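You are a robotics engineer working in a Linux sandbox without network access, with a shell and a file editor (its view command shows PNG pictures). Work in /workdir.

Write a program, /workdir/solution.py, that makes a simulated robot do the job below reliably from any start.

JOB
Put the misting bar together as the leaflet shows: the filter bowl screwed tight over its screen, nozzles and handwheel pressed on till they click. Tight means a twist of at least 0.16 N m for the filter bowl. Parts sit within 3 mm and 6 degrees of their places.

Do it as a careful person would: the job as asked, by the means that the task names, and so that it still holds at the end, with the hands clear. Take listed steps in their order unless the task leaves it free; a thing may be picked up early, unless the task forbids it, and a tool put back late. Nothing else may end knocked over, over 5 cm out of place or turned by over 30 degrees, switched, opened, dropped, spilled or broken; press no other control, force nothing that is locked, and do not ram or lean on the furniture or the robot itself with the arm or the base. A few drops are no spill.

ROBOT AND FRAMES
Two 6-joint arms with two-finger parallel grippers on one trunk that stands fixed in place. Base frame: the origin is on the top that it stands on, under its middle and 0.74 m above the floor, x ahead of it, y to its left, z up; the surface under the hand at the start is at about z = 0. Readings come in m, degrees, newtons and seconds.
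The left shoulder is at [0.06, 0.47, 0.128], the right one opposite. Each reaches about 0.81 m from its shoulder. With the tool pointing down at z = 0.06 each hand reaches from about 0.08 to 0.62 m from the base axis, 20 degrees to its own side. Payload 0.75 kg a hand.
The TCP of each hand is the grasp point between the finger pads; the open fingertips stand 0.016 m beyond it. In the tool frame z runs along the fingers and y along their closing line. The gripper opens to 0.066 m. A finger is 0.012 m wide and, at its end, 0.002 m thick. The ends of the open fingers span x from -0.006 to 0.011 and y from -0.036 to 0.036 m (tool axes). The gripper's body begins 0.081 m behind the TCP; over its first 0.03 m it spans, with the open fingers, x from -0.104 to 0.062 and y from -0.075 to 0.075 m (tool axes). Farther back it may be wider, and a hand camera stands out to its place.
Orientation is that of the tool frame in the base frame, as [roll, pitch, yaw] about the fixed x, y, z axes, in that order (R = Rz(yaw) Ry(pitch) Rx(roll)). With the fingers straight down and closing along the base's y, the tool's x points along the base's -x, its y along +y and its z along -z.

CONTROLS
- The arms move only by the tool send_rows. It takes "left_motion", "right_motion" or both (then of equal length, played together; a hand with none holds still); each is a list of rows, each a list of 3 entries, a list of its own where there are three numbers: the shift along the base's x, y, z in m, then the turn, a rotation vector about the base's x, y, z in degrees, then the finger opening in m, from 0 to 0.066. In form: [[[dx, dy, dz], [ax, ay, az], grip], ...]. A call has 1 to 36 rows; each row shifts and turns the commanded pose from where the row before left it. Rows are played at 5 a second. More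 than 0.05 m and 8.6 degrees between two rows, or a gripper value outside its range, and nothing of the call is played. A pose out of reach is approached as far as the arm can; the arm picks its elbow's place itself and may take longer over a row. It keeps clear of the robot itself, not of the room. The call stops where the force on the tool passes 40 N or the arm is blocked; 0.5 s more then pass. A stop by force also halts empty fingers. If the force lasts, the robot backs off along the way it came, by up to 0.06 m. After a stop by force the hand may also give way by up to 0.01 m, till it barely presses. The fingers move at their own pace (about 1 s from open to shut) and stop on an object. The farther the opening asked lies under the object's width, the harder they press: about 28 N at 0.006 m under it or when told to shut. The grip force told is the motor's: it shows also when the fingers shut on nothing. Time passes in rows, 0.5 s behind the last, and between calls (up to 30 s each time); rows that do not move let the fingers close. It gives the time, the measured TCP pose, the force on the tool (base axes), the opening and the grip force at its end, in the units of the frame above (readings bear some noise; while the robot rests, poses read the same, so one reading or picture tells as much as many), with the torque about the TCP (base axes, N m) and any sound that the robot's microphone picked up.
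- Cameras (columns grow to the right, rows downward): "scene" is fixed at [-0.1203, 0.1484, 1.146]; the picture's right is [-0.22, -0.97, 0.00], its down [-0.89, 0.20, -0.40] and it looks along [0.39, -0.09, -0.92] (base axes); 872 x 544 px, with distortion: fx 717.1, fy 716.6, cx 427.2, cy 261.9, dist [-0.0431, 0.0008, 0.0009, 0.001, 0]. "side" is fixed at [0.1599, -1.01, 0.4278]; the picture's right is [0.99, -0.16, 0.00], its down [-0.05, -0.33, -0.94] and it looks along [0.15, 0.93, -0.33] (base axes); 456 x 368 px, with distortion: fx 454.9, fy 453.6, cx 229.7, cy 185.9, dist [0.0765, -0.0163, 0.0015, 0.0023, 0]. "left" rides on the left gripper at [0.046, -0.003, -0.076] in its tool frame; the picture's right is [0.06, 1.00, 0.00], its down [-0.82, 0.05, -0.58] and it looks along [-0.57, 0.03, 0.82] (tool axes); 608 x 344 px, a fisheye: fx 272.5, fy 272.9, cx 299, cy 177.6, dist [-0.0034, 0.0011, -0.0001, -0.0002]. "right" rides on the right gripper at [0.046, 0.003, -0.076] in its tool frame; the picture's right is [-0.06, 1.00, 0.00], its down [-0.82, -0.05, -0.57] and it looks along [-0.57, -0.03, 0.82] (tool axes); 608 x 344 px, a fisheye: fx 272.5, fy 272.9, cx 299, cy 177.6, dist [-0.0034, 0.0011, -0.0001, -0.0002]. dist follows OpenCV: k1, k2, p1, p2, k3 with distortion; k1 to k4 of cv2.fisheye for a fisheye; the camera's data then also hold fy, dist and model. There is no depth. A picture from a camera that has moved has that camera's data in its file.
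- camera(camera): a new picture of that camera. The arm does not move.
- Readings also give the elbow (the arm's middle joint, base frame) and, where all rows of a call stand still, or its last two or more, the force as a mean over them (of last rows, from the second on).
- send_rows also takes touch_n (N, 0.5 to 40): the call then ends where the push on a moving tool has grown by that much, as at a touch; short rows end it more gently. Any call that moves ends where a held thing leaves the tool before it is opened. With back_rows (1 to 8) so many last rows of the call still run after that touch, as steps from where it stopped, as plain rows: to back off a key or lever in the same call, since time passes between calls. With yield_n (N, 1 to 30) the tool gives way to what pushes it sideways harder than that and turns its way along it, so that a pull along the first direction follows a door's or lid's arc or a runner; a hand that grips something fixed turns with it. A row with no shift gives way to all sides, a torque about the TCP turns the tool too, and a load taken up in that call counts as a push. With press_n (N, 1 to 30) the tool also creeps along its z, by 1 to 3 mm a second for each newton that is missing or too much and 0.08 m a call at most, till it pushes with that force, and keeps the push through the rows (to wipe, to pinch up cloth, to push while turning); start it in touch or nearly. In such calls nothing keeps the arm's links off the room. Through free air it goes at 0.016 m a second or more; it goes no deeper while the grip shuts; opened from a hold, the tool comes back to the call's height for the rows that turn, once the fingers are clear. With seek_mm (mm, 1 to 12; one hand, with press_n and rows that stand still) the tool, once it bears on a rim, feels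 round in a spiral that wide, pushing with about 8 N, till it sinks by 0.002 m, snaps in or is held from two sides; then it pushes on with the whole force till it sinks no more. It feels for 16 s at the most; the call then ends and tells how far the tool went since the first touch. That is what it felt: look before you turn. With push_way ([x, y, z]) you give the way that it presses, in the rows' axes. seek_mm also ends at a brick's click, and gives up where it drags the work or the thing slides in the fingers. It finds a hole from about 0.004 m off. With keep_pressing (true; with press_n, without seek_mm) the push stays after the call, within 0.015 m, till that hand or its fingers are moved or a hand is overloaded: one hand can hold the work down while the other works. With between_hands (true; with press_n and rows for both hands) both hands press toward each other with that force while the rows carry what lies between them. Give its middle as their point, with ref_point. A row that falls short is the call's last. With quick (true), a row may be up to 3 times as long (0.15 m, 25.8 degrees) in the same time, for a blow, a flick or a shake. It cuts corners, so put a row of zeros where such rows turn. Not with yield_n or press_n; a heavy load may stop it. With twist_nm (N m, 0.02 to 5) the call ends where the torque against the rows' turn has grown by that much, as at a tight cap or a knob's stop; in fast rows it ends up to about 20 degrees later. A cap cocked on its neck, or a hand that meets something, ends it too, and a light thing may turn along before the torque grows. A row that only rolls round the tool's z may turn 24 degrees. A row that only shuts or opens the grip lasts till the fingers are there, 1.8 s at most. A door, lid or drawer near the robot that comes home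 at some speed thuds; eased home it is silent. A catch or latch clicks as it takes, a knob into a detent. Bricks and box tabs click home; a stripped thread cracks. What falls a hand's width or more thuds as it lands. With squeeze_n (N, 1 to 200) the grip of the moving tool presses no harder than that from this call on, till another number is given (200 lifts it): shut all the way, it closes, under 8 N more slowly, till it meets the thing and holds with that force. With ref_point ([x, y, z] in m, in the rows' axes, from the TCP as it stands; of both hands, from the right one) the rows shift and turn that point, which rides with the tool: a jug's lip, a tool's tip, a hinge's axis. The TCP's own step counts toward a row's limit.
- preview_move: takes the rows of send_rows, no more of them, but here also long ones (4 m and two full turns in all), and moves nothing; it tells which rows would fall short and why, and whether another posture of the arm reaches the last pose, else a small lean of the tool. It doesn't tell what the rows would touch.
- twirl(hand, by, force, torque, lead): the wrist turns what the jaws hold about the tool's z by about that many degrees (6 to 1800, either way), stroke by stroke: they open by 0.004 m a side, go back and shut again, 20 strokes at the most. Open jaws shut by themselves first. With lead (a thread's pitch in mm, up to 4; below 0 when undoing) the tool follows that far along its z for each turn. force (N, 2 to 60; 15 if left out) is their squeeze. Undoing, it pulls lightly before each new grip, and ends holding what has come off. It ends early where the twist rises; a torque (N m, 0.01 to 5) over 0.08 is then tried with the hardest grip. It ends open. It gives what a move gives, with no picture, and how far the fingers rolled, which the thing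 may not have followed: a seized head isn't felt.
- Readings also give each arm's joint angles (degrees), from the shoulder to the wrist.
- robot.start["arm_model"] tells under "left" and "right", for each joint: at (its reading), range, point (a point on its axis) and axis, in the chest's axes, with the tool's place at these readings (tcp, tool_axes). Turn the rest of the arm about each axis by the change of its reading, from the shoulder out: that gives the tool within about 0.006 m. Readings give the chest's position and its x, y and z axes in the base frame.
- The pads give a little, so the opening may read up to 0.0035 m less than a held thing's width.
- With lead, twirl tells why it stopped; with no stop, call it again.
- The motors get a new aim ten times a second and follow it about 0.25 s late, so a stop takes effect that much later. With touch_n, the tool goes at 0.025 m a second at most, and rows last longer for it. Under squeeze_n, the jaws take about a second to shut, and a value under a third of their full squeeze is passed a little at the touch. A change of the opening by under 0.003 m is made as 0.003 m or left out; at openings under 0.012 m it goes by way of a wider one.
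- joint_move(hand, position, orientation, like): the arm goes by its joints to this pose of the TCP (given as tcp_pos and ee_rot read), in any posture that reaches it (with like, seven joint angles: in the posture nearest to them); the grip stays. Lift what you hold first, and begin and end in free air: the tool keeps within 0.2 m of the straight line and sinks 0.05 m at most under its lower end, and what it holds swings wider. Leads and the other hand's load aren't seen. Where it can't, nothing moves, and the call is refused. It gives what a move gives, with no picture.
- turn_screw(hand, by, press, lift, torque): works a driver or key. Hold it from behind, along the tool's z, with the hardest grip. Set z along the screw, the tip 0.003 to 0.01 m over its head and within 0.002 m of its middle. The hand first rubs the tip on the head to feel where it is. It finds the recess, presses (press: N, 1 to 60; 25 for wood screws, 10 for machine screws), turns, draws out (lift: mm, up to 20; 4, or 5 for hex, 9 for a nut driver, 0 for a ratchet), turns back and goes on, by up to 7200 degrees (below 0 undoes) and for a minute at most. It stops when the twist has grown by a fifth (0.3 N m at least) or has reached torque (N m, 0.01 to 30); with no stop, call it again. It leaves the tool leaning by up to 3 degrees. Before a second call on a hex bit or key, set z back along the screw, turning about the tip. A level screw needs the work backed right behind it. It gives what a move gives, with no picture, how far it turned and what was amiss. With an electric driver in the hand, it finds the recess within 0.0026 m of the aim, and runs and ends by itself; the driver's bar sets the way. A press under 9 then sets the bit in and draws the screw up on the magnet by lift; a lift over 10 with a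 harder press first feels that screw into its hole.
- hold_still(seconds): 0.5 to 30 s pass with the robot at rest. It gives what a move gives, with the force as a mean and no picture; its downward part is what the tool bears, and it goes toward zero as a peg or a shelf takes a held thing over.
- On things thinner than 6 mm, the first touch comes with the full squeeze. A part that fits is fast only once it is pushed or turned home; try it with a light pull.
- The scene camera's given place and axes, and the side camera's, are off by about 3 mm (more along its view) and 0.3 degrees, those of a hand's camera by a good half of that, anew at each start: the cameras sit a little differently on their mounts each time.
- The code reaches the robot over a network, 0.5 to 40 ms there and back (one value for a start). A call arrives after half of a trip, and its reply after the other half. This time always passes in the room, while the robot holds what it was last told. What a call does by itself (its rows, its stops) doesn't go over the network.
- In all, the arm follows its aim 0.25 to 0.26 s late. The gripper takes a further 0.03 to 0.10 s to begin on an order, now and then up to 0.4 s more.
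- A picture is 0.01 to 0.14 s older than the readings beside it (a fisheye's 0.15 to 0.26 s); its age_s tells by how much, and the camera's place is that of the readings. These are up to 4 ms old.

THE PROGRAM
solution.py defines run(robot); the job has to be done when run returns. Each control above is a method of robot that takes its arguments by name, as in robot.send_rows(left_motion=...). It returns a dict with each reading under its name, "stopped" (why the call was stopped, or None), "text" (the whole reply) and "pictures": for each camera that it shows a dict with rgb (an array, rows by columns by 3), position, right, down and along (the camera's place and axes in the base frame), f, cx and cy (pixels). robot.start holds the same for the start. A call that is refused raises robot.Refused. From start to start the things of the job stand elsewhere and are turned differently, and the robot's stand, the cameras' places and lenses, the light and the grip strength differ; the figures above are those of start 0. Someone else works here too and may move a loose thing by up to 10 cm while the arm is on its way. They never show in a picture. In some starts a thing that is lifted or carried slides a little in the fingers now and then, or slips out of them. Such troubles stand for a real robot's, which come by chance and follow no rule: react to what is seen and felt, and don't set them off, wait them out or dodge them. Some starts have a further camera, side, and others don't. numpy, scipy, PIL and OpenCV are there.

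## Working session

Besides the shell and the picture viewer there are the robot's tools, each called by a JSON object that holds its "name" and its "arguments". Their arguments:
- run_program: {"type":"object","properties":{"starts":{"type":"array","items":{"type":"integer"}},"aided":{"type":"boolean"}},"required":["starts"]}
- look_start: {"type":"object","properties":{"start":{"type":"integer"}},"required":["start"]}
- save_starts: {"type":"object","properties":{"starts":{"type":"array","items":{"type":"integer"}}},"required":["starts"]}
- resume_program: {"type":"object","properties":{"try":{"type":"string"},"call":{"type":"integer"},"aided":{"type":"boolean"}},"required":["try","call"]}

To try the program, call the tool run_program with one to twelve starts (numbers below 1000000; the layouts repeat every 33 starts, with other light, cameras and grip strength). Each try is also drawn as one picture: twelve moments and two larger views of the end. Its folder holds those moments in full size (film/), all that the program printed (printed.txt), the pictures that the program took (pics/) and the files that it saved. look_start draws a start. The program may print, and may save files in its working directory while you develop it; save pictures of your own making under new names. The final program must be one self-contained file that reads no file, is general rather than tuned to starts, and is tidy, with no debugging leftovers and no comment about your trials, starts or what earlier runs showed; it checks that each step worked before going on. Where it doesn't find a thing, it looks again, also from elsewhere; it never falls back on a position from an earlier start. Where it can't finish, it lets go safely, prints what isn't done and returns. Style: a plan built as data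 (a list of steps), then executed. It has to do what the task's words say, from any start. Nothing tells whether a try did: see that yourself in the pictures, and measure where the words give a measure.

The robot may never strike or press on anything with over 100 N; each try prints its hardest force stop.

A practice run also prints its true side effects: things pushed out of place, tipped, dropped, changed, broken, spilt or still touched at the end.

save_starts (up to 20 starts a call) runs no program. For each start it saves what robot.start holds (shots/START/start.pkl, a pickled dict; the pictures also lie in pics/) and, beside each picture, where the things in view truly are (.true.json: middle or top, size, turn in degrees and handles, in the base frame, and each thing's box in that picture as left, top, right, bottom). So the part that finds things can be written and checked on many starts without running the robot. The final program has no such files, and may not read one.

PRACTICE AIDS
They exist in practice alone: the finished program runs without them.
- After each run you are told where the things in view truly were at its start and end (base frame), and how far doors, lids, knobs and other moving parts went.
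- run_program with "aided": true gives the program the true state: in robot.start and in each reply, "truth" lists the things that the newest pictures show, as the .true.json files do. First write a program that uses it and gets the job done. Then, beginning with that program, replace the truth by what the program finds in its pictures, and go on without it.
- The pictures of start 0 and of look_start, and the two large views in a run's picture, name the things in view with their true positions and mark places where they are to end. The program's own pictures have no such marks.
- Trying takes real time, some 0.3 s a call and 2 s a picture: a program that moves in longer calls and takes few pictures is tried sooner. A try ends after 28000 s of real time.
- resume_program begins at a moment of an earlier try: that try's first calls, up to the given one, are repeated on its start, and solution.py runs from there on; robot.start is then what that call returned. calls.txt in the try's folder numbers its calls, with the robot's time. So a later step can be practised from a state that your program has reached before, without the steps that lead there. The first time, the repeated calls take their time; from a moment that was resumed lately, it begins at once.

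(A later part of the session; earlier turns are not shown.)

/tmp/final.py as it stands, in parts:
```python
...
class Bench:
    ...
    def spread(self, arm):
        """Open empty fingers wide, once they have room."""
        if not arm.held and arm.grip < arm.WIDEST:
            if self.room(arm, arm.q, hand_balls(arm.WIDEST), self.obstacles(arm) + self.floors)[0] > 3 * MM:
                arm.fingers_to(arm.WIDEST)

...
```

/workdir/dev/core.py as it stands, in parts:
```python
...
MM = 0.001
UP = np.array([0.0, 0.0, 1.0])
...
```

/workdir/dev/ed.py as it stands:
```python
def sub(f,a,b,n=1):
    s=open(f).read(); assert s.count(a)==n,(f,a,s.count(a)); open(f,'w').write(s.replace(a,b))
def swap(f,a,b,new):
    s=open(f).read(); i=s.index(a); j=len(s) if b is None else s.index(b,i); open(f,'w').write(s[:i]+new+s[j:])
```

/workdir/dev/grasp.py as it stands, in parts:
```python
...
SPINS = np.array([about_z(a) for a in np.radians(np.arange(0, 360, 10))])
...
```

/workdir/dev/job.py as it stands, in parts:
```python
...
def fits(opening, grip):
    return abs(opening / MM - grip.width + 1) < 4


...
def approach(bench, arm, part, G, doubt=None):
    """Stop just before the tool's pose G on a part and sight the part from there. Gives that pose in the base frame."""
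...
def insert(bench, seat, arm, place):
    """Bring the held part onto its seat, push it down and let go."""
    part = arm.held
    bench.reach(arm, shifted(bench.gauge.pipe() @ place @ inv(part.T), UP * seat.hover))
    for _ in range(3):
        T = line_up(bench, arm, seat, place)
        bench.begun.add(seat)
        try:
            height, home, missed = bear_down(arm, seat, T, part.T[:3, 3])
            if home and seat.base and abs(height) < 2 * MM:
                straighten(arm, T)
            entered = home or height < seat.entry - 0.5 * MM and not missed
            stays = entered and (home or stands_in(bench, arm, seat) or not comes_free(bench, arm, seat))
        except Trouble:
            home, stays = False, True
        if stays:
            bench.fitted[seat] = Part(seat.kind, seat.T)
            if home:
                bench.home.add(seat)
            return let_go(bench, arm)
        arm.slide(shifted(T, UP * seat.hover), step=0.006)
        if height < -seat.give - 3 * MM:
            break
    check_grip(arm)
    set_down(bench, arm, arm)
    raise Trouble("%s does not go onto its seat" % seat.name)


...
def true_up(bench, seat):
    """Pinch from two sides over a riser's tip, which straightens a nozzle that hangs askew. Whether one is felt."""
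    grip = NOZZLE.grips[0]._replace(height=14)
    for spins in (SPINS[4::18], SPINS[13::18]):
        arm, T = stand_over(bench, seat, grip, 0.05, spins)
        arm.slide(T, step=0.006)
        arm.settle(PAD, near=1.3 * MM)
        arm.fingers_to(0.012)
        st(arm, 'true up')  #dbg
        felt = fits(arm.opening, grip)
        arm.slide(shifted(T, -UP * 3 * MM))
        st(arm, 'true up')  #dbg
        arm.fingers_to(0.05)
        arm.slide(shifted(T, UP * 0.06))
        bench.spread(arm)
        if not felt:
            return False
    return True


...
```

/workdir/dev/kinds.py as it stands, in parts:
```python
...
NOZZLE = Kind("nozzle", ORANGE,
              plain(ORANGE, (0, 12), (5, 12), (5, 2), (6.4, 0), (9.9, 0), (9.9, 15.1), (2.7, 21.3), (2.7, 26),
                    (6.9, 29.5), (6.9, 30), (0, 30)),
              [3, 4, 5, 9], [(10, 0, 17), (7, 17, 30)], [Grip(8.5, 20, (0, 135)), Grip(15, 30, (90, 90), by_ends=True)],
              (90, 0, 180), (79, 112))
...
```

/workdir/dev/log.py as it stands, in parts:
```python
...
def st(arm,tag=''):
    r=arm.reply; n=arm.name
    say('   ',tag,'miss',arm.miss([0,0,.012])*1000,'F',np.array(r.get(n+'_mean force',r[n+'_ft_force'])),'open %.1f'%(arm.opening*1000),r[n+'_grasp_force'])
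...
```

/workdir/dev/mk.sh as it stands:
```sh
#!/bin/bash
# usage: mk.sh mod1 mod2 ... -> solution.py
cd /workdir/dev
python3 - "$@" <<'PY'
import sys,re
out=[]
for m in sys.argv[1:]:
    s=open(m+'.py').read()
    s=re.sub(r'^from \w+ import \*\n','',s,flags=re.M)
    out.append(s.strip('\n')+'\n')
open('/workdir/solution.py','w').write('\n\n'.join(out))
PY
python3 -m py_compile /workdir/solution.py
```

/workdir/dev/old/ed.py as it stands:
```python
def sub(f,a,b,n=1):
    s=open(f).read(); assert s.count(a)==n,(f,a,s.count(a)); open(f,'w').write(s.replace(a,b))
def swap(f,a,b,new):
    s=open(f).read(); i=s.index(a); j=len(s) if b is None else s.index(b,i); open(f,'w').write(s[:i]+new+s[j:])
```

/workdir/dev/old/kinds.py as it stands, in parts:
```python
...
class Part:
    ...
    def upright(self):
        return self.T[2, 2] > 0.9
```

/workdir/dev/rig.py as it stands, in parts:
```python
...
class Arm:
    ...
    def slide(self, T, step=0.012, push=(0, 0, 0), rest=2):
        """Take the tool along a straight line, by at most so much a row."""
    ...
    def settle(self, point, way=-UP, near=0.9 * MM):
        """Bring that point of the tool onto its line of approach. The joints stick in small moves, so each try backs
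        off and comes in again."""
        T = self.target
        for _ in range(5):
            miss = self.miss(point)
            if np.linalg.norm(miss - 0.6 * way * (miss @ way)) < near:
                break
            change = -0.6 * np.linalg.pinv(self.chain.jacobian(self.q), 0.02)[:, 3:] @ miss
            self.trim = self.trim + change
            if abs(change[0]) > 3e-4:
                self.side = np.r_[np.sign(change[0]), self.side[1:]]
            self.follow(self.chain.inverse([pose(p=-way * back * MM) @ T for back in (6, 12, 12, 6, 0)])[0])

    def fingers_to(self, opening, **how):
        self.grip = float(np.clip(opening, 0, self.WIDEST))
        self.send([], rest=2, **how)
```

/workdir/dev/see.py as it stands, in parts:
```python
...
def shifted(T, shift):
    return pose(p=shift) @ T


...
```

```bash
cd /workdir/dev && awk '/STEP press nozzle 2 on 0/,/STEP press nozzle 3/' ../runs/039_start195/out.txt | cut -c1-150
```

```text
 853 STEP press nozzle 2 on 0 (real 1025 s)
 858     pipe right 0.58 317 [ 0.11  0.01 -0.17 -0.91  0.14  0.02] #12
 858     seat nozzle 2 0.13 [-0.58  0.18 -0.    0.41  0.82  6.  ] #13
 858     seat nozzle 2 0.14 [-0.55  0.25 -0.    0.67  0.85  6.39] #14
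 863     pipe right 0.46 304 [ 0.02  0.07 -0.19 -0.03 -0.29  0.65] #15
 863     seat nozzle 2 0.24 [-0.45 -0.63  0.   -0.6   1.76  3.97] #16
 863     seat nozzle 2 0.25 [-0.48 -0.49  0.   -0.41  1.83  4.24] #17
 870     pipe right 0.64 454 [ 0.07 -0.03  0.19  0.4   0.26  0.08] #18
 870     seat nozzle 2 0.08 [ 0.17  0.07 -0.   -0.1  -0.11 -1.51] #19
 870     seat nozzle 2 0.12 [-0.26  0.3  -0.    1.1   0.32 11.3 ] #20
 876     pipe right 0.6 352 [ 0.14 -0.1   0.02  0.82  0.53 -0.36] #21
 889     true up miss [-0.27  1.4  -1.52] F [0.47 0.31 1.68] open 22.4 8.5
 890     true up miss [-0.82  1.24  0.18] F [-0.5  -0.29  2.49] open 20.7 7.0
 900     pipe right 0.63 383 [ 0.09 -0.03  0.13 -0.02  0.28 -0.1 ] #22
 908     true up miss [ 2.04 -1.55 -3.02] F [ 0.3  -0.25  0.84] open 21.8 7.4
 909     true up miss [ 2.08 -0.61 -2.12] F [0.55 0.67 2.53] open 20.7 6.0
 915     pipe right 0.63 342 [ 0.04 -0.03 -0.11 -0.04  0.08 -0.17] #23
 924       push 0 h 8.12 side [0.19 1.09] [0.2 0.9 1. ] open 0.0
 925       push 0 h 5.2 side [0.2  0.89] [1.5 0.3 1. ] open 0.0
 926       push 0 h 1.82 side [0.1  0.62] [0.7 0.3 1.2] open 0.0
 927       push 0 h -1.24 side [-0.    0.89] [0.7 0.5 0.8] open 0.0
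 928       push 0 h -4.21 side [0.77 1.37] [0.  0.9 6. ] open 0.0
 930       push 7.0 h -5.79 side [1.44 1.66] [2.  0.3 8.3] open 0.0
 935     pipe right 0.65 342 [ 0.03 -0.04 -0.03  0.09  0.04 -0.12] #24
 935     seat nozzle 2 0.34 [ 0.4  -0.24  0.    0.11  0.65  2.53] #25
 935     seat nozzle 2 0.34 [0.41 0.05 0.   0.47 0.38 6.18] #26
 940     pipe right 0.55 338 [ 0.1  -0.01 -0.14 -0.6   1.04  0.02] #27
 940     seat nozzle 2 0.1 [-0.41 -0.43  0.    0.47  1.06  6.46] #28
 940     seat nozzle 2 0.19 [-1.29  1.3   0.    1.31  1.91  9.52] #29
 944     pipe right 0.44 287 [-0.09  0.07 -0.16 -0.14 -0.69  0.5 ] #30
 944     pipe right 0.45 283 [-0.1   0.05 -0.27 -0.25 -0.41  0.31] #31
 944     seat nozzle 2 0.22 [-0.01 -0.14 -0.   -0.28  0.53  4.08] #32
 944     seat nozzle 2 0.23 [-0.04  0.23 -0.   -0.    0.66  4.78] #33
 952     pipe right 0.63 470 [0.05 0.04 0.34 0.31 0.1  0.2 ] #34
 952     seat nozzle 2 0.27 [-0.41  1.17 -0.    0.79  0.32  6.68] #35
 952     seat nozzle 2 0.27 [-0.13  1.08 -0.    0.82  0.21  7.3 ] #36
 958     pipe right 0.66 343 [ 0.08 -0.05 -0.03  0.56  0.2  -0.25] #37
 966     true up miss [ 0.78 -0.42 -3.07] F [0.07 0.13 0.9 ] open 21.4 7.8
 968     true up miss [ 0.94 -0.33 -2.17] F [-0.45  0.58  2.24] open 19.4 6.6
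 977     pipe right 0.61 362 [ 0.04 -0.02  0.15 -0.09 -0.2   0.05] #38
 985     true up miss [ 0.54 -1.11 -2.77] F [0.05 0.16 0.75] open 19.4 5.9
 986     true up miss [ 0.63 -0.71 -0.95] F [-0.47  0.63  3.37] open 19.0 7.5
 991 TROUBLE nozzle 2 is not home on its seat 
 991 STEP press nozzle 2 on 1 (real 1194 s)
 996     pipe scene 0.65 331 [ 0.05  0.02 -0.09 -0.31  0.84 -1.42] #39
 996   stock scene #40
 996       nozzle [397.5 -48.6   9.9] tilt 90 head -119 sc 0.75
 996       nozzle [ 145.7 -270.2    9.9] tilt 89 head 177 sc 0.66
1004     pipe right 0.57 339 [ 0.06 -0.04 -0.1  -0.09  0.39 -0.21] #41
1004     seat nozzle 2 0.71 [-3.01  1.71 -0.    0.88  1.06  8.11] #42
1009     pipe right 0.48 285 [-0.05  0.05 -0.12 -0.16 -0.14  0.33] #43
1009     seat nozzle 2 0.73 [-3.01  0.41 -0.    0.42  1.38  8.49] #44
1014     pipe right 0.63 344 [-0.02 -0.05  0.06  0.44 -0.23 -0.13] #45
1022       push 0 h 7.16 side [0.43 0.65] [0.7 0.5 4.6] open 0.0
1023       push 0 h 6.83 side [0.4  1.18] [0.8 0.9 8.8] open 0.0
1025       push 7.0 h 5.66 side [0.18 0.94] [0.3 0.3 9.9] open 0.0
1026       push 14.0 h 5.43 side [0.4  1.17] [ 0.7  1.5 12.7] open 0.0
1027     heard: snap
1027       push 21.0 h -0.35 side [-1.04 -0.05] [-1.   0.8 17. ] open 0.0
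1033     pipe right 0.66 347 [ 0.02 -0.05  0.1   0.16  0.29 -0.07] #46
1033     seat nozzle 2 0.74 [-1.2   1.24 -0.    0.41  0.67  1.32] #47
1033 STEP press nozzle 3 on 0 (real 1254 s)
```

```bash
cd /workdir/dev && cat t_v.py && python3 t_v.py 0 039_195#13,16,19,25,28,32,35,42,44
```

```text
from show import *
ims=[]
crop=int(sys.argv[1])
for a in sys.argv[2:]:
    r,ii=a.split('#'); L=logof(r[:3]+'_start'+r[4:])
    for i in map(int,ii.split(',')):
        im=draw(L[i],2.5 if crop else 1.28 if L[i]['name']!='scene' else .89,crop=crop); cv2.putText(im,'%s#%d %s'%(r,i,L[i]['tag']),(4,18),0,.6,(0,255,255),2); ims.append(im)
sheet(ims,min(len(ims),1560//(2*crop) if crop else 2))
```

View /workdir/dev/a.png

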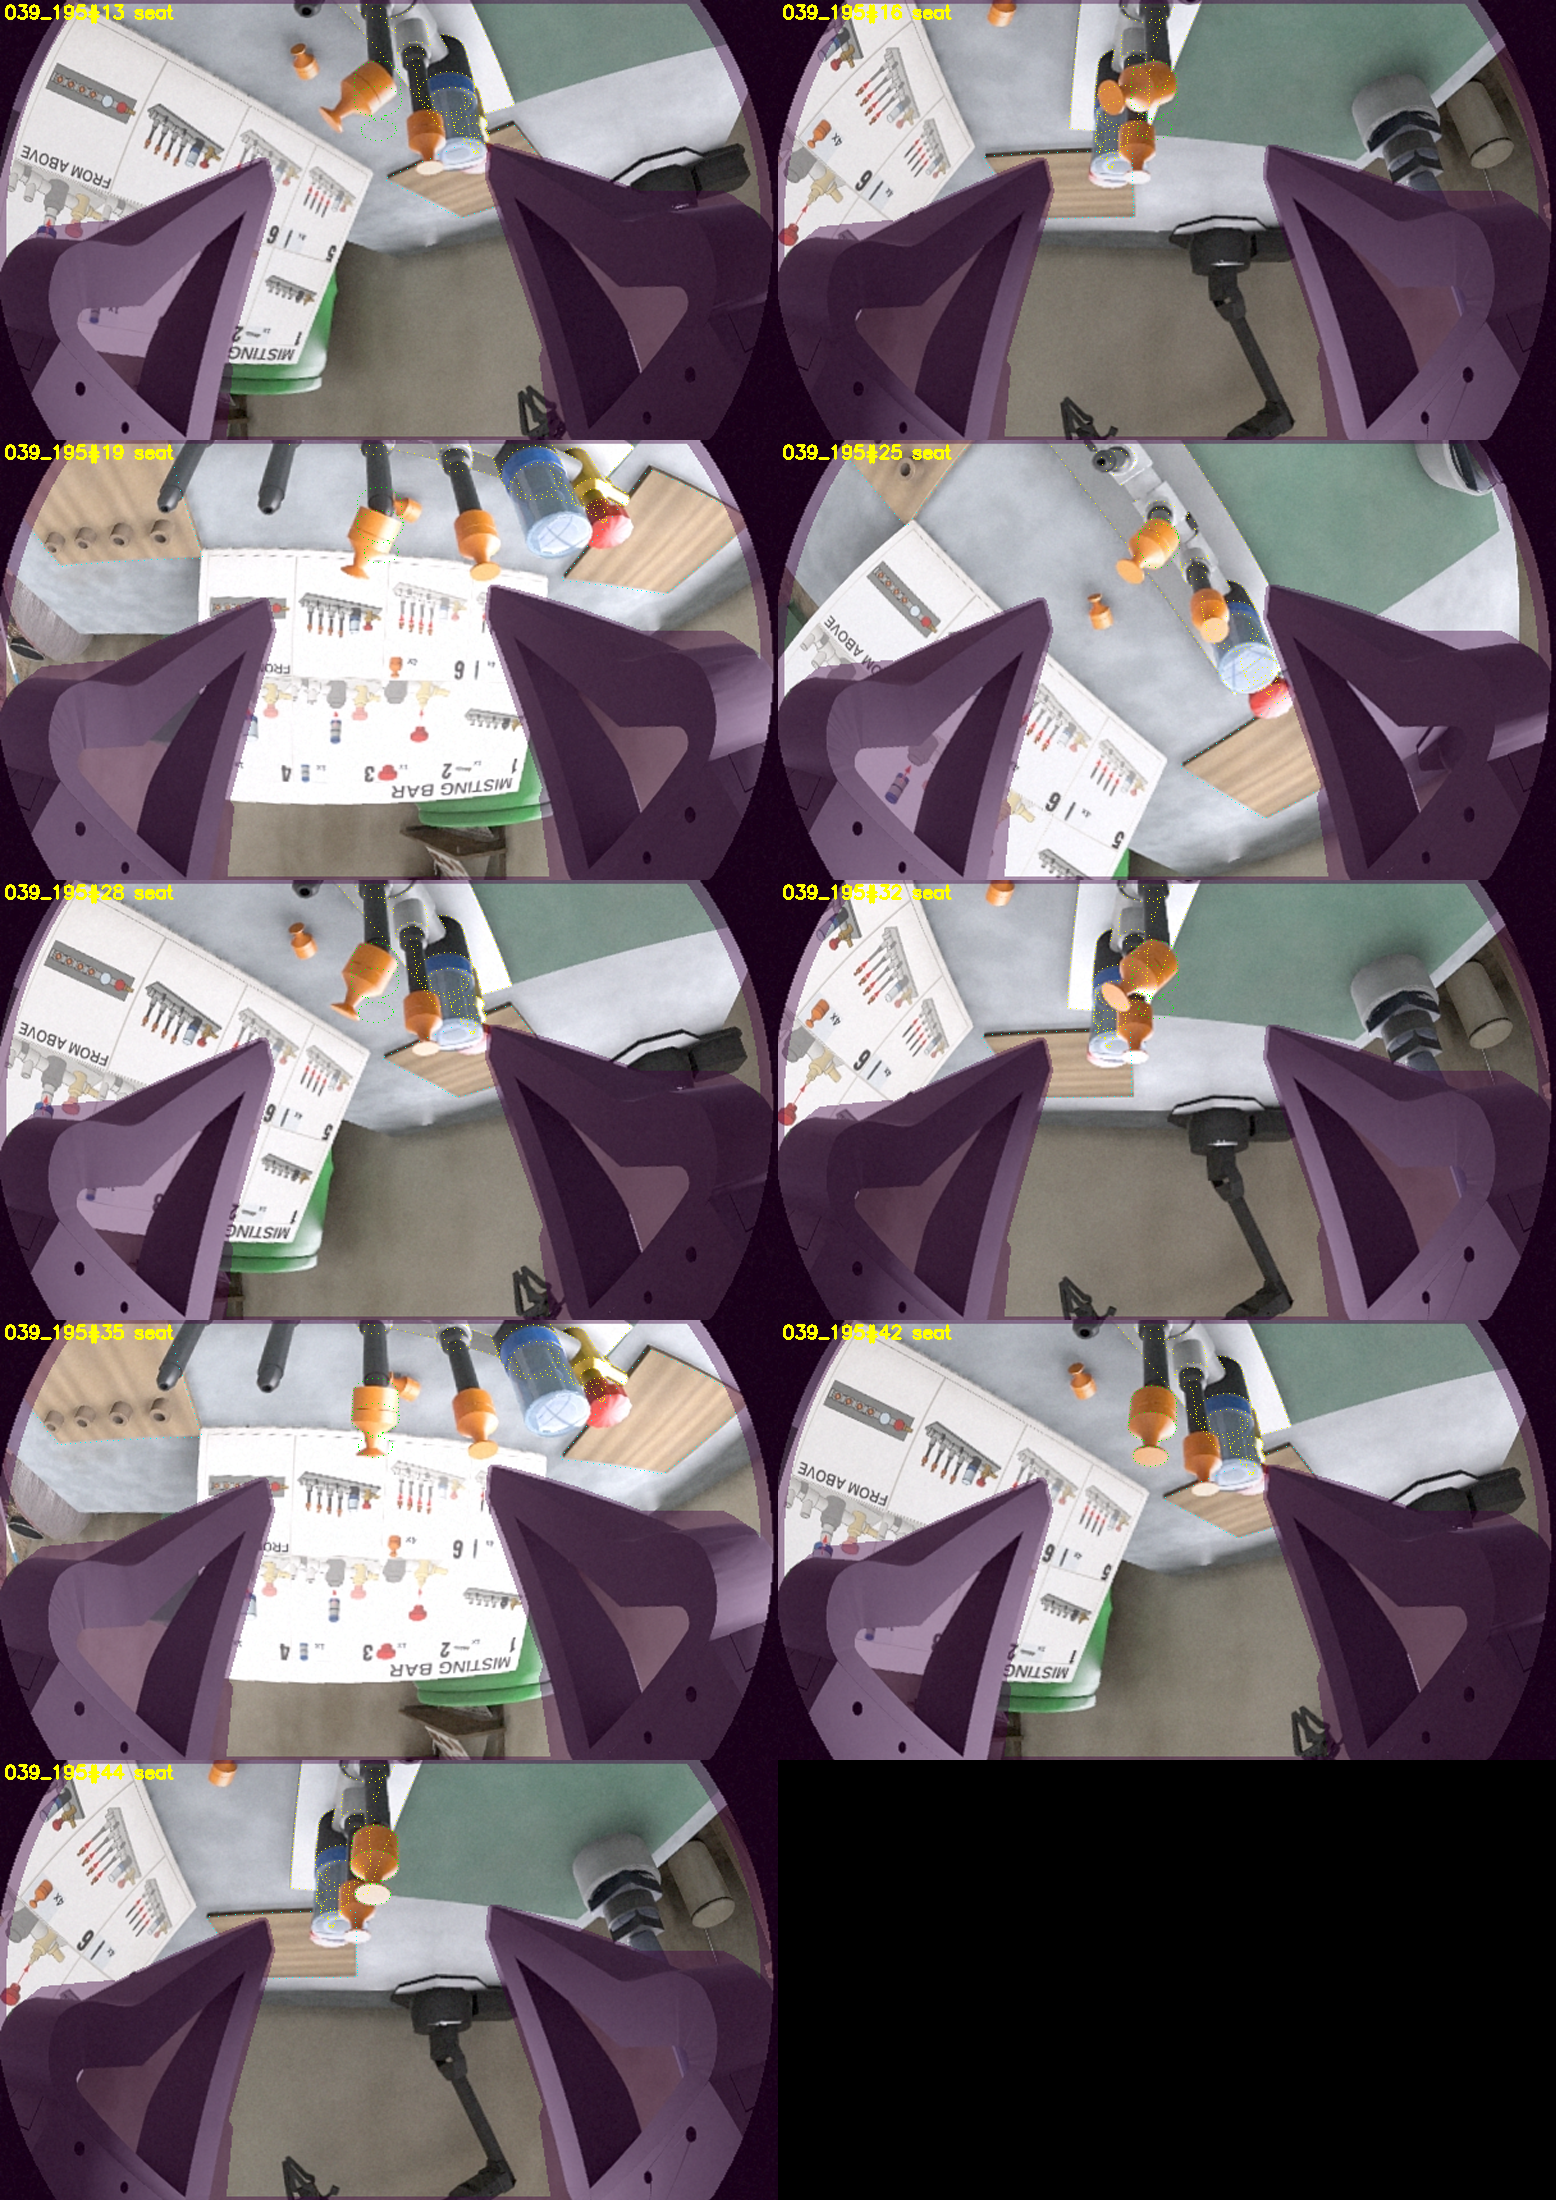

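```bash
cd /workdir/dev && grep -n "^NOZZLE" -A4 kinds.py && python3 - <<'E'
from ed import *
sub('job.py','''    """Pinch from two sides over a riser's tip, which straightens a nozzle that hangs askew. Whether one is felt."""
    grip = NOZZLE.grips[0]._replace(height=14)
    for spins in (SPINS[4::18], SPINS[13::18]):
''','''    """Pinch over a riser's tip from two sides by turns, till a nozzle that hung askew is upright. Whether one is felt."""
    grip, widths = NOZZLE.grips[0]._replace(height=14), [np.inf]
    for spins in (SPINS[4::18], SPINS[13::18]) * 3:
''')
sub('job.py','''        st(arm, 'true up')  #dbg
        arm.fingers_to(0.05)
        arm.slide(shifted(T, UP * 0.06))
        bench.spread(arm)
        if not felt:
            return False
    return True
''','''        st(arm, 'true up')  #dbg
        widths.append(arm.opening / MM)
        arm.fingers_to(0.05)
        arm.slide(shifted(T, UP * 0.06))
        bench.spread(arm)
        if not felt or max(widths[-2:]) < grip.width:
            break
    return felt
''')
sub('job.py','''"""Pinch over a riser's tip from two sides by turns, till a nozzle that hung askew is upright. Whether one is felt."""''','''"""Pinch over a riser's tip from two sides by turns, till a nozzle there is upright. Whether one is felt."""''')
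E
./mk.sh core log track shapes kin world rig kinds see marks bench look grasp job cock wrap
```

```text
81:NOZZLE = Kind("nozzle", ORANGE,
82-              plain(ORANGE, (0, 12), (5, 12), (5, 2), (6.4, 0), (9.9, 0), (9.9, 15.1), (2.7, 21.3), (2.7, 26),
83-                    (6.9, 29.5), (6.9, 30), (0, 30)),
84-              [3, 4, 5, 9], [(10, 0, 17), (7, 17, 30)], [Grip(8.5, 20, (0, 135)), Grip(15, 30, (90, 90), by_ends=True)],
85-              (90, 0, 180), (79, 112))
```

{"name": "resume_program", "arguments": {"try": "037_start195", "call": 379}}

```text
start 195: the program ran to its end; ended at 1072 s after 144 calls; force stops 1, the hardest at 40 N; side effects: mist nozzle is still touched; picture: runs/040_start195/film.png
truly, at the start (base frame, m): misting pipe middle [0.298, -0.046, 0.04], turned -94.0 degrees; black riser middle [0.435, -0.287, 0.053], turned -90.0 degrees; black riser middle [0.435, -0.339, 0.053], turned -90.0 degrees; black riser middle [0.435, -0.391, 0.053], turned -90.0 degrees; black riser middle [0.435, -0.443, 0.053], turned -90.0 degrees; filter screen middle [0.411, 0.224, 0.037], turned -83.0 degrees; orange mist nozzle middle [0.148, -0.27, 0.01], turned 175.0 degrees; orange mist nozzle middle [0.623, -0.471, 0.01], turned -53.0 degrees; orange mist nozzle middle [0.402, -0.05, 0.01], turned -116.0 degrees; orange mist nozzle middle [0.479, -0.293, 0.018], turned -77.0 degrees; filter bowl middle [0.399, 0.319, 0.04], turned -173.0 degrees; red handwheel middle [0.366, 0.183, 0.022], turned -171.0 degrees; parts board middle [0.363, 0.284, 0.004], turned -83.0 degrees; seed cloth middle [0.326, -0.551, 0.024], its own corners [[0.227, -0.531, 0.014], [0.301, -0.559, 0.001], [0.419, -0.568, 0.001], [0.319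, -0.51, 0.038]], 14% lying open; parts board middle [0.39, -0.365, 0.012], turned -90.0 degrees
truly, at the end (base frame, m): misting pipe middle [0.298, -0.046, 0.04], turned -94.0 degrees; black riser middle [0.288, -0.189, 0.092], turned -44.0 degrees; black riser middle [0.291, -0.141, 0.092], turned -95.0 degrees; black riser middle [0.293, -0.093, 0.092], turned -97.0 degrees; black riser middle [0.298, -0.045, 0.092], turned 56.0 degrees; filter screen middle [0.303, 0.017, 0.087], turned -111.0 degrees; orange mist nozzle middle [0.148, -0.27, 0.01], turned 175.0 degrees; orange mist nozzle middle [0.298, -0.045, 0.142], turned -164.0 degrees; orange mist nozzle middle [0.295, -0.096, 0.163], turned -74.0 degrees; orange mist nozzle middle [0.431, -0.131, 0.01], turned -108.0 degrees; filter bowl middle [0.303, 0.017, 0.088], turned 123.0 degrees; red handwheel middle [0.308, 0.078, 0.08], turned -106.0 degrees; leaflet middle [0.58, -0.045, 0.133], turned -90.0 degrees; parts board middle [0.392, -0.363, 0.012], turned -91.0 degrees; parts board middle [0.363, 0.284, 0.004], turned -83.0 degrees
An attempt to press nozzle 2 on failed: the nozzle has shifted in the fingers.
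An attempt to press nozzle 2 on failed: stopped in row 2 (right hand): the force on the tool passed its limit at 40 N (the readings are from after the stop); the commanded pose is now the measured one.
An attempt to press nozzle 2 on failed: the nozzle has shifted in the fingers.
```

```bash
cd /workdir/dev && awk '/STEP press nozzle 2 on 0/,/STEP press nozzle 3/' $(ls -d ../runs/*_start195 | tail -1)/out.txt | cut -c1-150
```

```text
 854 STEP press nozzle 2 on 0 (real 106 s)
 859     pipe right 0.56 317 [ 0.12  0.01 -0.25 -0.63  0.47 -0.07] #12
 859     seat nozzle 2 0.12 [-0.55  0.23  0.    0.55  0.91  5.81] #13
 859     seat nozzle 2 0.13 [-0.44  0.44 -0.    0.76  0.84  6.1 ] #14
 863     pipe right 0.45 305 [ 0.08  0.1  -0.21  0.01  0.18  0.56] #15
 863     seat nozzle 2 0.24 [-0.38 -0.56  0.   -0.56  1.61  3.77] #16
 863     seat nozzle 2 0.25 [-0.45 -0.68  0.   -0.25  1.77  4.37] #17
 870     pipe right 0.64 456 [ 0.07 -0.02  0.2   0.09  0.34  0.1 ] #18
 870     seat nozzle 2 0.12 [-0.42  0.28  0.    1.02  0.46 10.49] #19
 870     seat nozzle 2 0.13 [-0.16  0.64 -0.    1.24  0.31 11.34] #20
 877     pipe right 0.59 353 [ 0.14 -0.07  0.05  0.61  0.33 -0.42] #21
 887     true up miss [ 1.67 -2.31 -2.4 ] F [-0.01 -0.27  1.32] open 22.8 7.8
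 888     true up miss [ 2.09 -2.02 -0.26] F [0.47 0.63 5.39] open 22.1 7.4
 898     pipe right 0.6 375 [ 0.09 -0.02  0.15 -0.22 -0.24 -0.01] #22
 905     true up miss [ 3.68 -2.27 -2.88] F [ 0.65 -0.36  1.17] open 28.9 6.5
 907     true up miss [ 1.68 -1.18 -0.76] F [0.07 0.55 0.84] open 20.4 7.9
 911     pipe right 0.65 365 [ 0.07 -0.05  0.08  0.29  0.08 -0.09] #23
 911     seat riser 2 0.56 [ 1.1   0.48 -0.01  0.1   0.08  1.78] #24
 916     standing 0.86 0.01
 916   stock right #25
 916       nozzle [398.5 -47.8   9.8] tilt 89 head -116 sc 0.90
 916   grasp nozzle [398.5 -47.8   9.8] tilt 89 head -116 sc 0.90 right 2.03 slant -90 38.0
 920     pre nozzle [398.6 -47.7  10.2] tilt 90 head -116 sc 0.90 0.85 [0.18 0.04 0.36] #26
 927     at grasp miss [ 0.24  0.06 -1.55] F [0.15 0.59 0.5 ] open 39.1 0.0
 928     shut miss [-0.27  0.17 -3.04] F [0.89 0.96 2.97] open 19.0 26.6
 928     ref True 0.82 [-0.01  0.28  0.14 -0.38 -0.09 -0.58] #27
 930   seating right 1.81
 943     held 381 0.63 0.65 [ 0.59 -0.15  0.3 ]   0.57 #28
 943     pipe right 0.62 131 [ 0.23  0.06 -0.09  0.07  1.81  1.08] #29
 945     far right 2 True [ 1.99  1.13 14.17]
 955     lined up miss [-0.61  0.02  1.41] F [-1.45 -0.11 10.81] open 19.0 26.8
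 956       push 0 h 15.21 side [-0.3   0.92] [-1.5 -0.5 16. ] open 19.0
 959     far right 2 True [ -0.12  -1.44 -11.19]
 959     held 381 0.05 0.34 [36.34  3.31  0.4 ] LOST LOST outline 0.35 #30
 959 TROUBLE the nozzle has shifted in the fingers 
 959 STEP press nozzle 2 on 1 (real 273 s)
 961     far right 2 True [  0.11  -1.28 -13.17]
 963     far right 0 True [ 0.18 -0.82 -8.72]
 972     pipe scene 0.64 348 [ 0.01  0.02 -0.1  -0.15  0.03 -1.58] #31
 972   stock scene #32
 972       nozzle [ 146.6 -269.4    9.9] tilt 89 head 175 sc 0.64
 972   seating right 2.05
 972   set down nozzle [140.  -60.    9.9] tilt 90 head -100 sc 1.00
 983     held LOST LOST outline 0.5 #33
1000     standing 0.95 -0.02
1000   stock right #34
1000       nozzle [139.  -72.4  10.6] tilt 91 head -101 sc 0.95
1000   grasp nozzle [139.  -72.4  10.6] tilt 91 head -101 sc 0.95 right 1.63 slant -75 38.0
1005     pre nozzle [139.3 -72.2  10.4] tilt 93 head -102 sc 0.95 0.86 [ 0.31  0.2  -0.24] #35
1010     at grasp miss [ 0.58 -0.34 -0.38] F [-0.45 -1.81  0.68] open 37.7 0.1
1011     shut miss [ 0.81 -0.03 -0.95] F [-0.67 -2.09  0.66] open 19.0 27.1
1011     ref True 0.68 [ 0.04  2.    0.65 -0.17 -0.06 -0.18] #36
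1013   seating right 1.68
1025     held 332 0.76 0.8 [1.23 0.21 0.04]   0.52 #37
1025     pipe right 0.32 183 [-0.08 -0.04  0.09 -1.12 -0.79 -0.37] #38
1025     pipe right 0.32 183 [-0.07 -0.12  0.27 -1.14 -1.   -0.65] #39
1027     far right 2 True [ 1.23  0.33 15.76]
1029     far right 2 True [ 1.97  0.85 15.22]
1031     far right 2 True [ 2.35  1.07 14.74]
1033     far right 2 True [ 2.13  0.21 14.23]
1035     far right 2 True [ 1.63 -1.62 13.79]
1036 TROUBLE stopped in row 2 (right hand): the force on the tool passed its limit at 40 N (the readings are from after the stop); the commanded pose 
1036 STEP press nozzle 2 on 2 (real 416 s)
1037     far right 2 False [-0.42 -0.4   9.37]
1044     pipe scene 0.64 350 [ 0.02  0.03 -0.03 -0.02 -0.   -0.87] #40
1044   stock scene #41
1044       nozzle [ 146.4 -269.7    9.9] tilt 89 head 176 sc 0.64
1044   seating right 1.53
1056     held 332 0.75 0.8 [1.24 0.2  0.01]   0.55 #42
1056     pipe right 0.32 179 [-0.04 -0.08  0.08 -1.   -0.7  -0.28] #43
1056     pipe right 0.32 179 [-0.04 -0.11  0.19 -1.02 -0.87 -0.56] #44
1058     far right 2 True [ 0.34  2.05 15.17]
1060     far right 2 True [ 1.71  0.59 14.46]
1062     far right 2 True [ 2.03  0.3  13.96]
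1064     heard: thud
1064     far right 2 True [  2.26  -4.84 -15.28]
1066     far right 2 True [ -0.36  -3.62 -13.09]
1068     lined up miss [-5.2   0.84 -3.53] F [ 1.04 -1.31  6.46] open 18.7 27.1
1069       push 0 h 10.93 side [-5.74  1.42] [ 3.5 -0.7 13.8] open 18.7
1072     far right 2 True [ -4.7   -0.27 -10.88]
1072     held LOST LOST outline 0.64 #45
1072 TROUBLE the nozzle has shifted in the fingers 
1072 END real 510 s
```

```bash
cd /workdir/dev && grep -h "far .* 2 True" ../runs/03[3-7]_*/out.txt | cut -c1-80 | head -60; grep -n "settle(" *.py | grep -v "^t_\|old" | cut -c1-140
```

```text
 574     far right 2 True [-0.52 -0.52 -8.78]
 532     far right 2 True [-0.54 -0.46 -8.34]
 388     far left 2 True [ 0.72 -0.63 -8.33]
1014     far right 2 True [ 6.59 -5.19 -8.33]
1015     far right 2 True [ 7.42 -6.99 -9.7 ]
1016     far right 2 True [ 7.24 -7.12 -5.08]
1018     far right 2 True [ 6.84 -7.5  -7.77]
1019     far right 2 True [ 6.61 -7.15 -8.19]
1021     far right 2 True [ 6.78 -6.86 -8.39]
1022     far right 2 True [ 6.16 -7.09 -8.98]
1024     far right 2 True [  7.83  -7.37 -11.96]
1025     far right 2 True [  7.22  -7.73 -13.05]
1166     far right 2 True [-1.86  2.52 -8.28]
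 886     far right 2 True [0.03 0.14 8.48]
 888     far right 2 True [0.7  0.62 8.17]
 897     far right 2 True [ -7.98   0.4  -13.7 ]
 898     far right 2 True [-9.15  1.2  -8.62]
 900     far right 2 True [ -8.83   1.6  -12.46]
 901     far right 2 True [ -8.8    1.49 -15.77]
 902     far right 2 True [ -8.89   1.38 -19.39]
 903     far right 2 True [ -8.87   0.95 -22.31]
 905     far right 2 True [ -8.94   0.7  -11.33]
 907     far right 2 True [-10.71   0.61  -9.52]
 911     far right 2 True [ 4.94 -5.63 -8.34]
 914     far right 2 True [ -1.76   1.23 -21.29]
1044     far right 2 True [0.31 0.18 9.35]
1055     far right 2 True [0.56 1.43 9.36]
1058     far right 2 True [  0.73   0.19 -12.03]
1060     far right 2 True [ 1.71 -0.4  -7.85]
1165     far right 2 True [ 0.63 -0.14  8.48]
1176     far right 2 True [ -6.95   1.73 -12.95]
1178     far right 2 True [-7.62  1.65 -2.87]
1179     far right 2 True [-7.65  1.75 -5.83]
1180     far right 2 True [-7.65  1.74 -8.61]
1181     far right 2 True [ -7.64   1.73 -11.3 ]
1183     far right 2 True [ -7.64   1.71 -13.57]
1184     far right 2 True [ -9.99   3.84 -15.98]
1186     far right 2 True [ -9.69   2.33 -14.  ]
1189     far right 2 True [  0.51  -1.11 -10.18]
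1192     far right 2 True [  0.43  -0.94 -11.11]
1313     far right 2 True [0.23 0.96 8.87]
1330     far right 2 True [ -2.19  -0.21 -15.63]
1347     far right 2 True [  0.49  -1.42 -12.  ]
1355     far right 2 True [  1.08  -0.92 -11.61]
1358     far right 2 True [  6.59  -3.73 -14.48]
1440     far right 2 True [ 0.41  1.03 15.2 ]
1442     far right 2 True [ 1.04  1.78 14.74]
1444     far right 2 True [ 2.03  1.7  13.91]
1446     far right 2 True [ 1.5   0.97 13.44]
1448     far right 2 True [ 1.76  0.83 13.02]
1563     far right 2 True [ -0.06  -0.82 -14.09]
1567     far right 2 True [  0.46  -0.72 -10.4 ]
1583     far right 2 True [ -1.69  -2.62 -14.22]
1587     far right 2 True [  1.49  -2.49 -12.6 ]
1589     far right 2 True [ -1.2   -3.36 -18.89]
1592     far right 2 True [  0.91  -2.51 -12.92]
1594     far right 2 True [ -4.09  -3.06 -13.53]
1601     far right 2 True [ -3.72  -1.35 -16.47]
1602     far right 2 True [ -5.52  -3.15 -26.1 ]
 420     far right 2 True [-0.62 -0.5  -9.34]
e2.py:20:            a.follow=ff; a.settle(pt); del a.follow; m.append(a.miss(pt)*1000)
e5.py:33:    a.slide(at_h(entry+.003)); a.settle(foot); st(a,'above')
e6.py:21:    b.travel(a,a.chain.inverse(shifted(T,[0,0,.02]))[0][0]); a.slide(shifted(T,[0,0,.005])); a.settle([.003,0,.016]); st(a,'over')
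job.py:61:    arm.settle(PAD, T[:3, 2], 1.5 * MM)
job.py:156:    arm.settle(apply(part.T, part.kind.middle), near=1.5 * MM)
job.py:216:    arm.settle(part.T[:3, 3])
job.py:347:    arm.settle(tip)
job.py:360:        arm.settle(PAD, near=1.3 * MM)
job.py:452:    arm.settle(np.zeros(3), near=1.3 * MM)
rig.py:211:    def settle(self, point, way=-UP, near=0.9 * MM):
```

```bash
cd /workdir/dev && python3 - <<'E'
from ed import *
sub('rig.py','''        """Bring that point of the tool onto its line of approach. The joints stick in small moves, so each try backs
        off and comes in again."""''','''        """Bring that point of the tool onto its line of approach, unless something holds it back. The joints stick in
        small moves, so each try backs off and comes in again."""''')
sub('rig.py','''            if np.linalg.norm(miss - 0.6 * way * (miss @ way)) < near:''','''            if np.linalg.norm(miss - 0.6 * way * (miss @ way)) < near or miss @ way < -7 * MM:''')
sub('job.py','''        if height < -seat.give - 3 * MM:
            break
''','''        if not -seat.give - 3 * MM < height < seat.entry + 9 * MM:
            break
''')
sub('job.py','''        felt = fits(arm.opening, grip)
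''','''        felt = arm.opening > 0.016
''')
E
./mk.sh core log track shapes kin world rig kinds see marks bench look grasp job cock wrap
```

```text
(no output)
```

{"name": "resume_program", "arguments": {"try": "037_start195", "call": 379}}

```text
start 195: the program ran to its end; ended at 1698 s after 428 calls; force stops 1, the hardest at 40 N; side effects: none; picture: runs/041_start195/film.png
truly, at the start (base frame, m): misting pipe middle [0.298, -0.046, 0.04], turned -94.0 degrees; black riser middle [0.435, -0.287, 0.053], turned -90.0 degrees; black riser middle [0.435, -0.339, 0.053], turned -90.0 degrees; black riser middle [0.435, -0.391, 0.053], turned -90.0 degrees; black riser middle [0.435, -0.443, 0.053], turned -90.0 degrees; filter screen middle [0.411, 0.224, 0.037], turned -83.0 degrees; orange mist nozzle middle [0.148, -0.27, 0.01], turned 175.0 degrees; orange mist nozzle middle [0.623, -0.471, 0.01], turned -53.0 degrees; orange mist nozzle middle [0.402, -0.05, 0.01], turned -116.0 degrees; orange mist nozzle middle [0.479, -0.293, 0.018], turned -77.0 degrees; filter bowl middle [0.399, 0.319, 0.04], turned -173.0 degrees; red handwheel middle [0.366, 0.183, 0.022], turned -171.0 degrees; parts board middle [0.363, 0.284, 0.004], turned -83.0 degrees; seed cloth middle [0.326, -0.551, 0.024], its own corners [[0.227, -0.531, 0.014], [0.301, -0.559, 0.001], [0.419, -0.568, 0.001], [0.319, -0.51, 0.038]], 14% lying open; parts board middle [0.39, -0.365, 0.012], turned -90.0 degrees
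truly, at the end (base frame, m): misting pipe middle [0.298, -0.046, 0.04], turned -94.0 degrees; black riser middle [0.288, -0.189, 0.092], turned -44.0 degrees; black riser middle [0.291, -0.141, 0.092], turned -95.0 degrees; black riser middle [0.295, -0.093, 0.092], turned -97.0 degrees; black riser middle [0.298, -0.045, 0.092], turned 56.0 degrees; filter screen middle [0.303, 0.017, 0.087], turned -111.0 degrees; orange mist nozzle middle [0.148, -0.27, 0.01], turned 175.0 degrees; orange mist nozzle middle [0.298, -0.045, 0.142], turned -164.0 degrees; orange mist nozzle middle [0.402, -0.05, 0.01], turned -116.0 degrees; orange mist nozzle middle [0.296, -0.095, 0.145], turned -10.0 degrees; filter bowl middle [0.303, 0.017, 0.088], turned 123.0 degrees; red handwheel middle [0.308, 0.078, 0.08], turned -106.0 degrees; leaflet middle [0.58, -0.045, 0.133], turned -90.0 degrees; parts board middle [0.392, -0.363, 0.012], turned -91.0 degrees; parts board middle [0.363, 0.284, 0.004], turned -83.0 degrees
An attempt to press nozzle 2 on failed: nozzle 2 is not home on its seat.
An attempt to press nozzle 2 on failed: nozzle 2 is not home on its seat.
An attempt to press nozzle 2 on failed: nozzle 2 is not home on its seat.
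```

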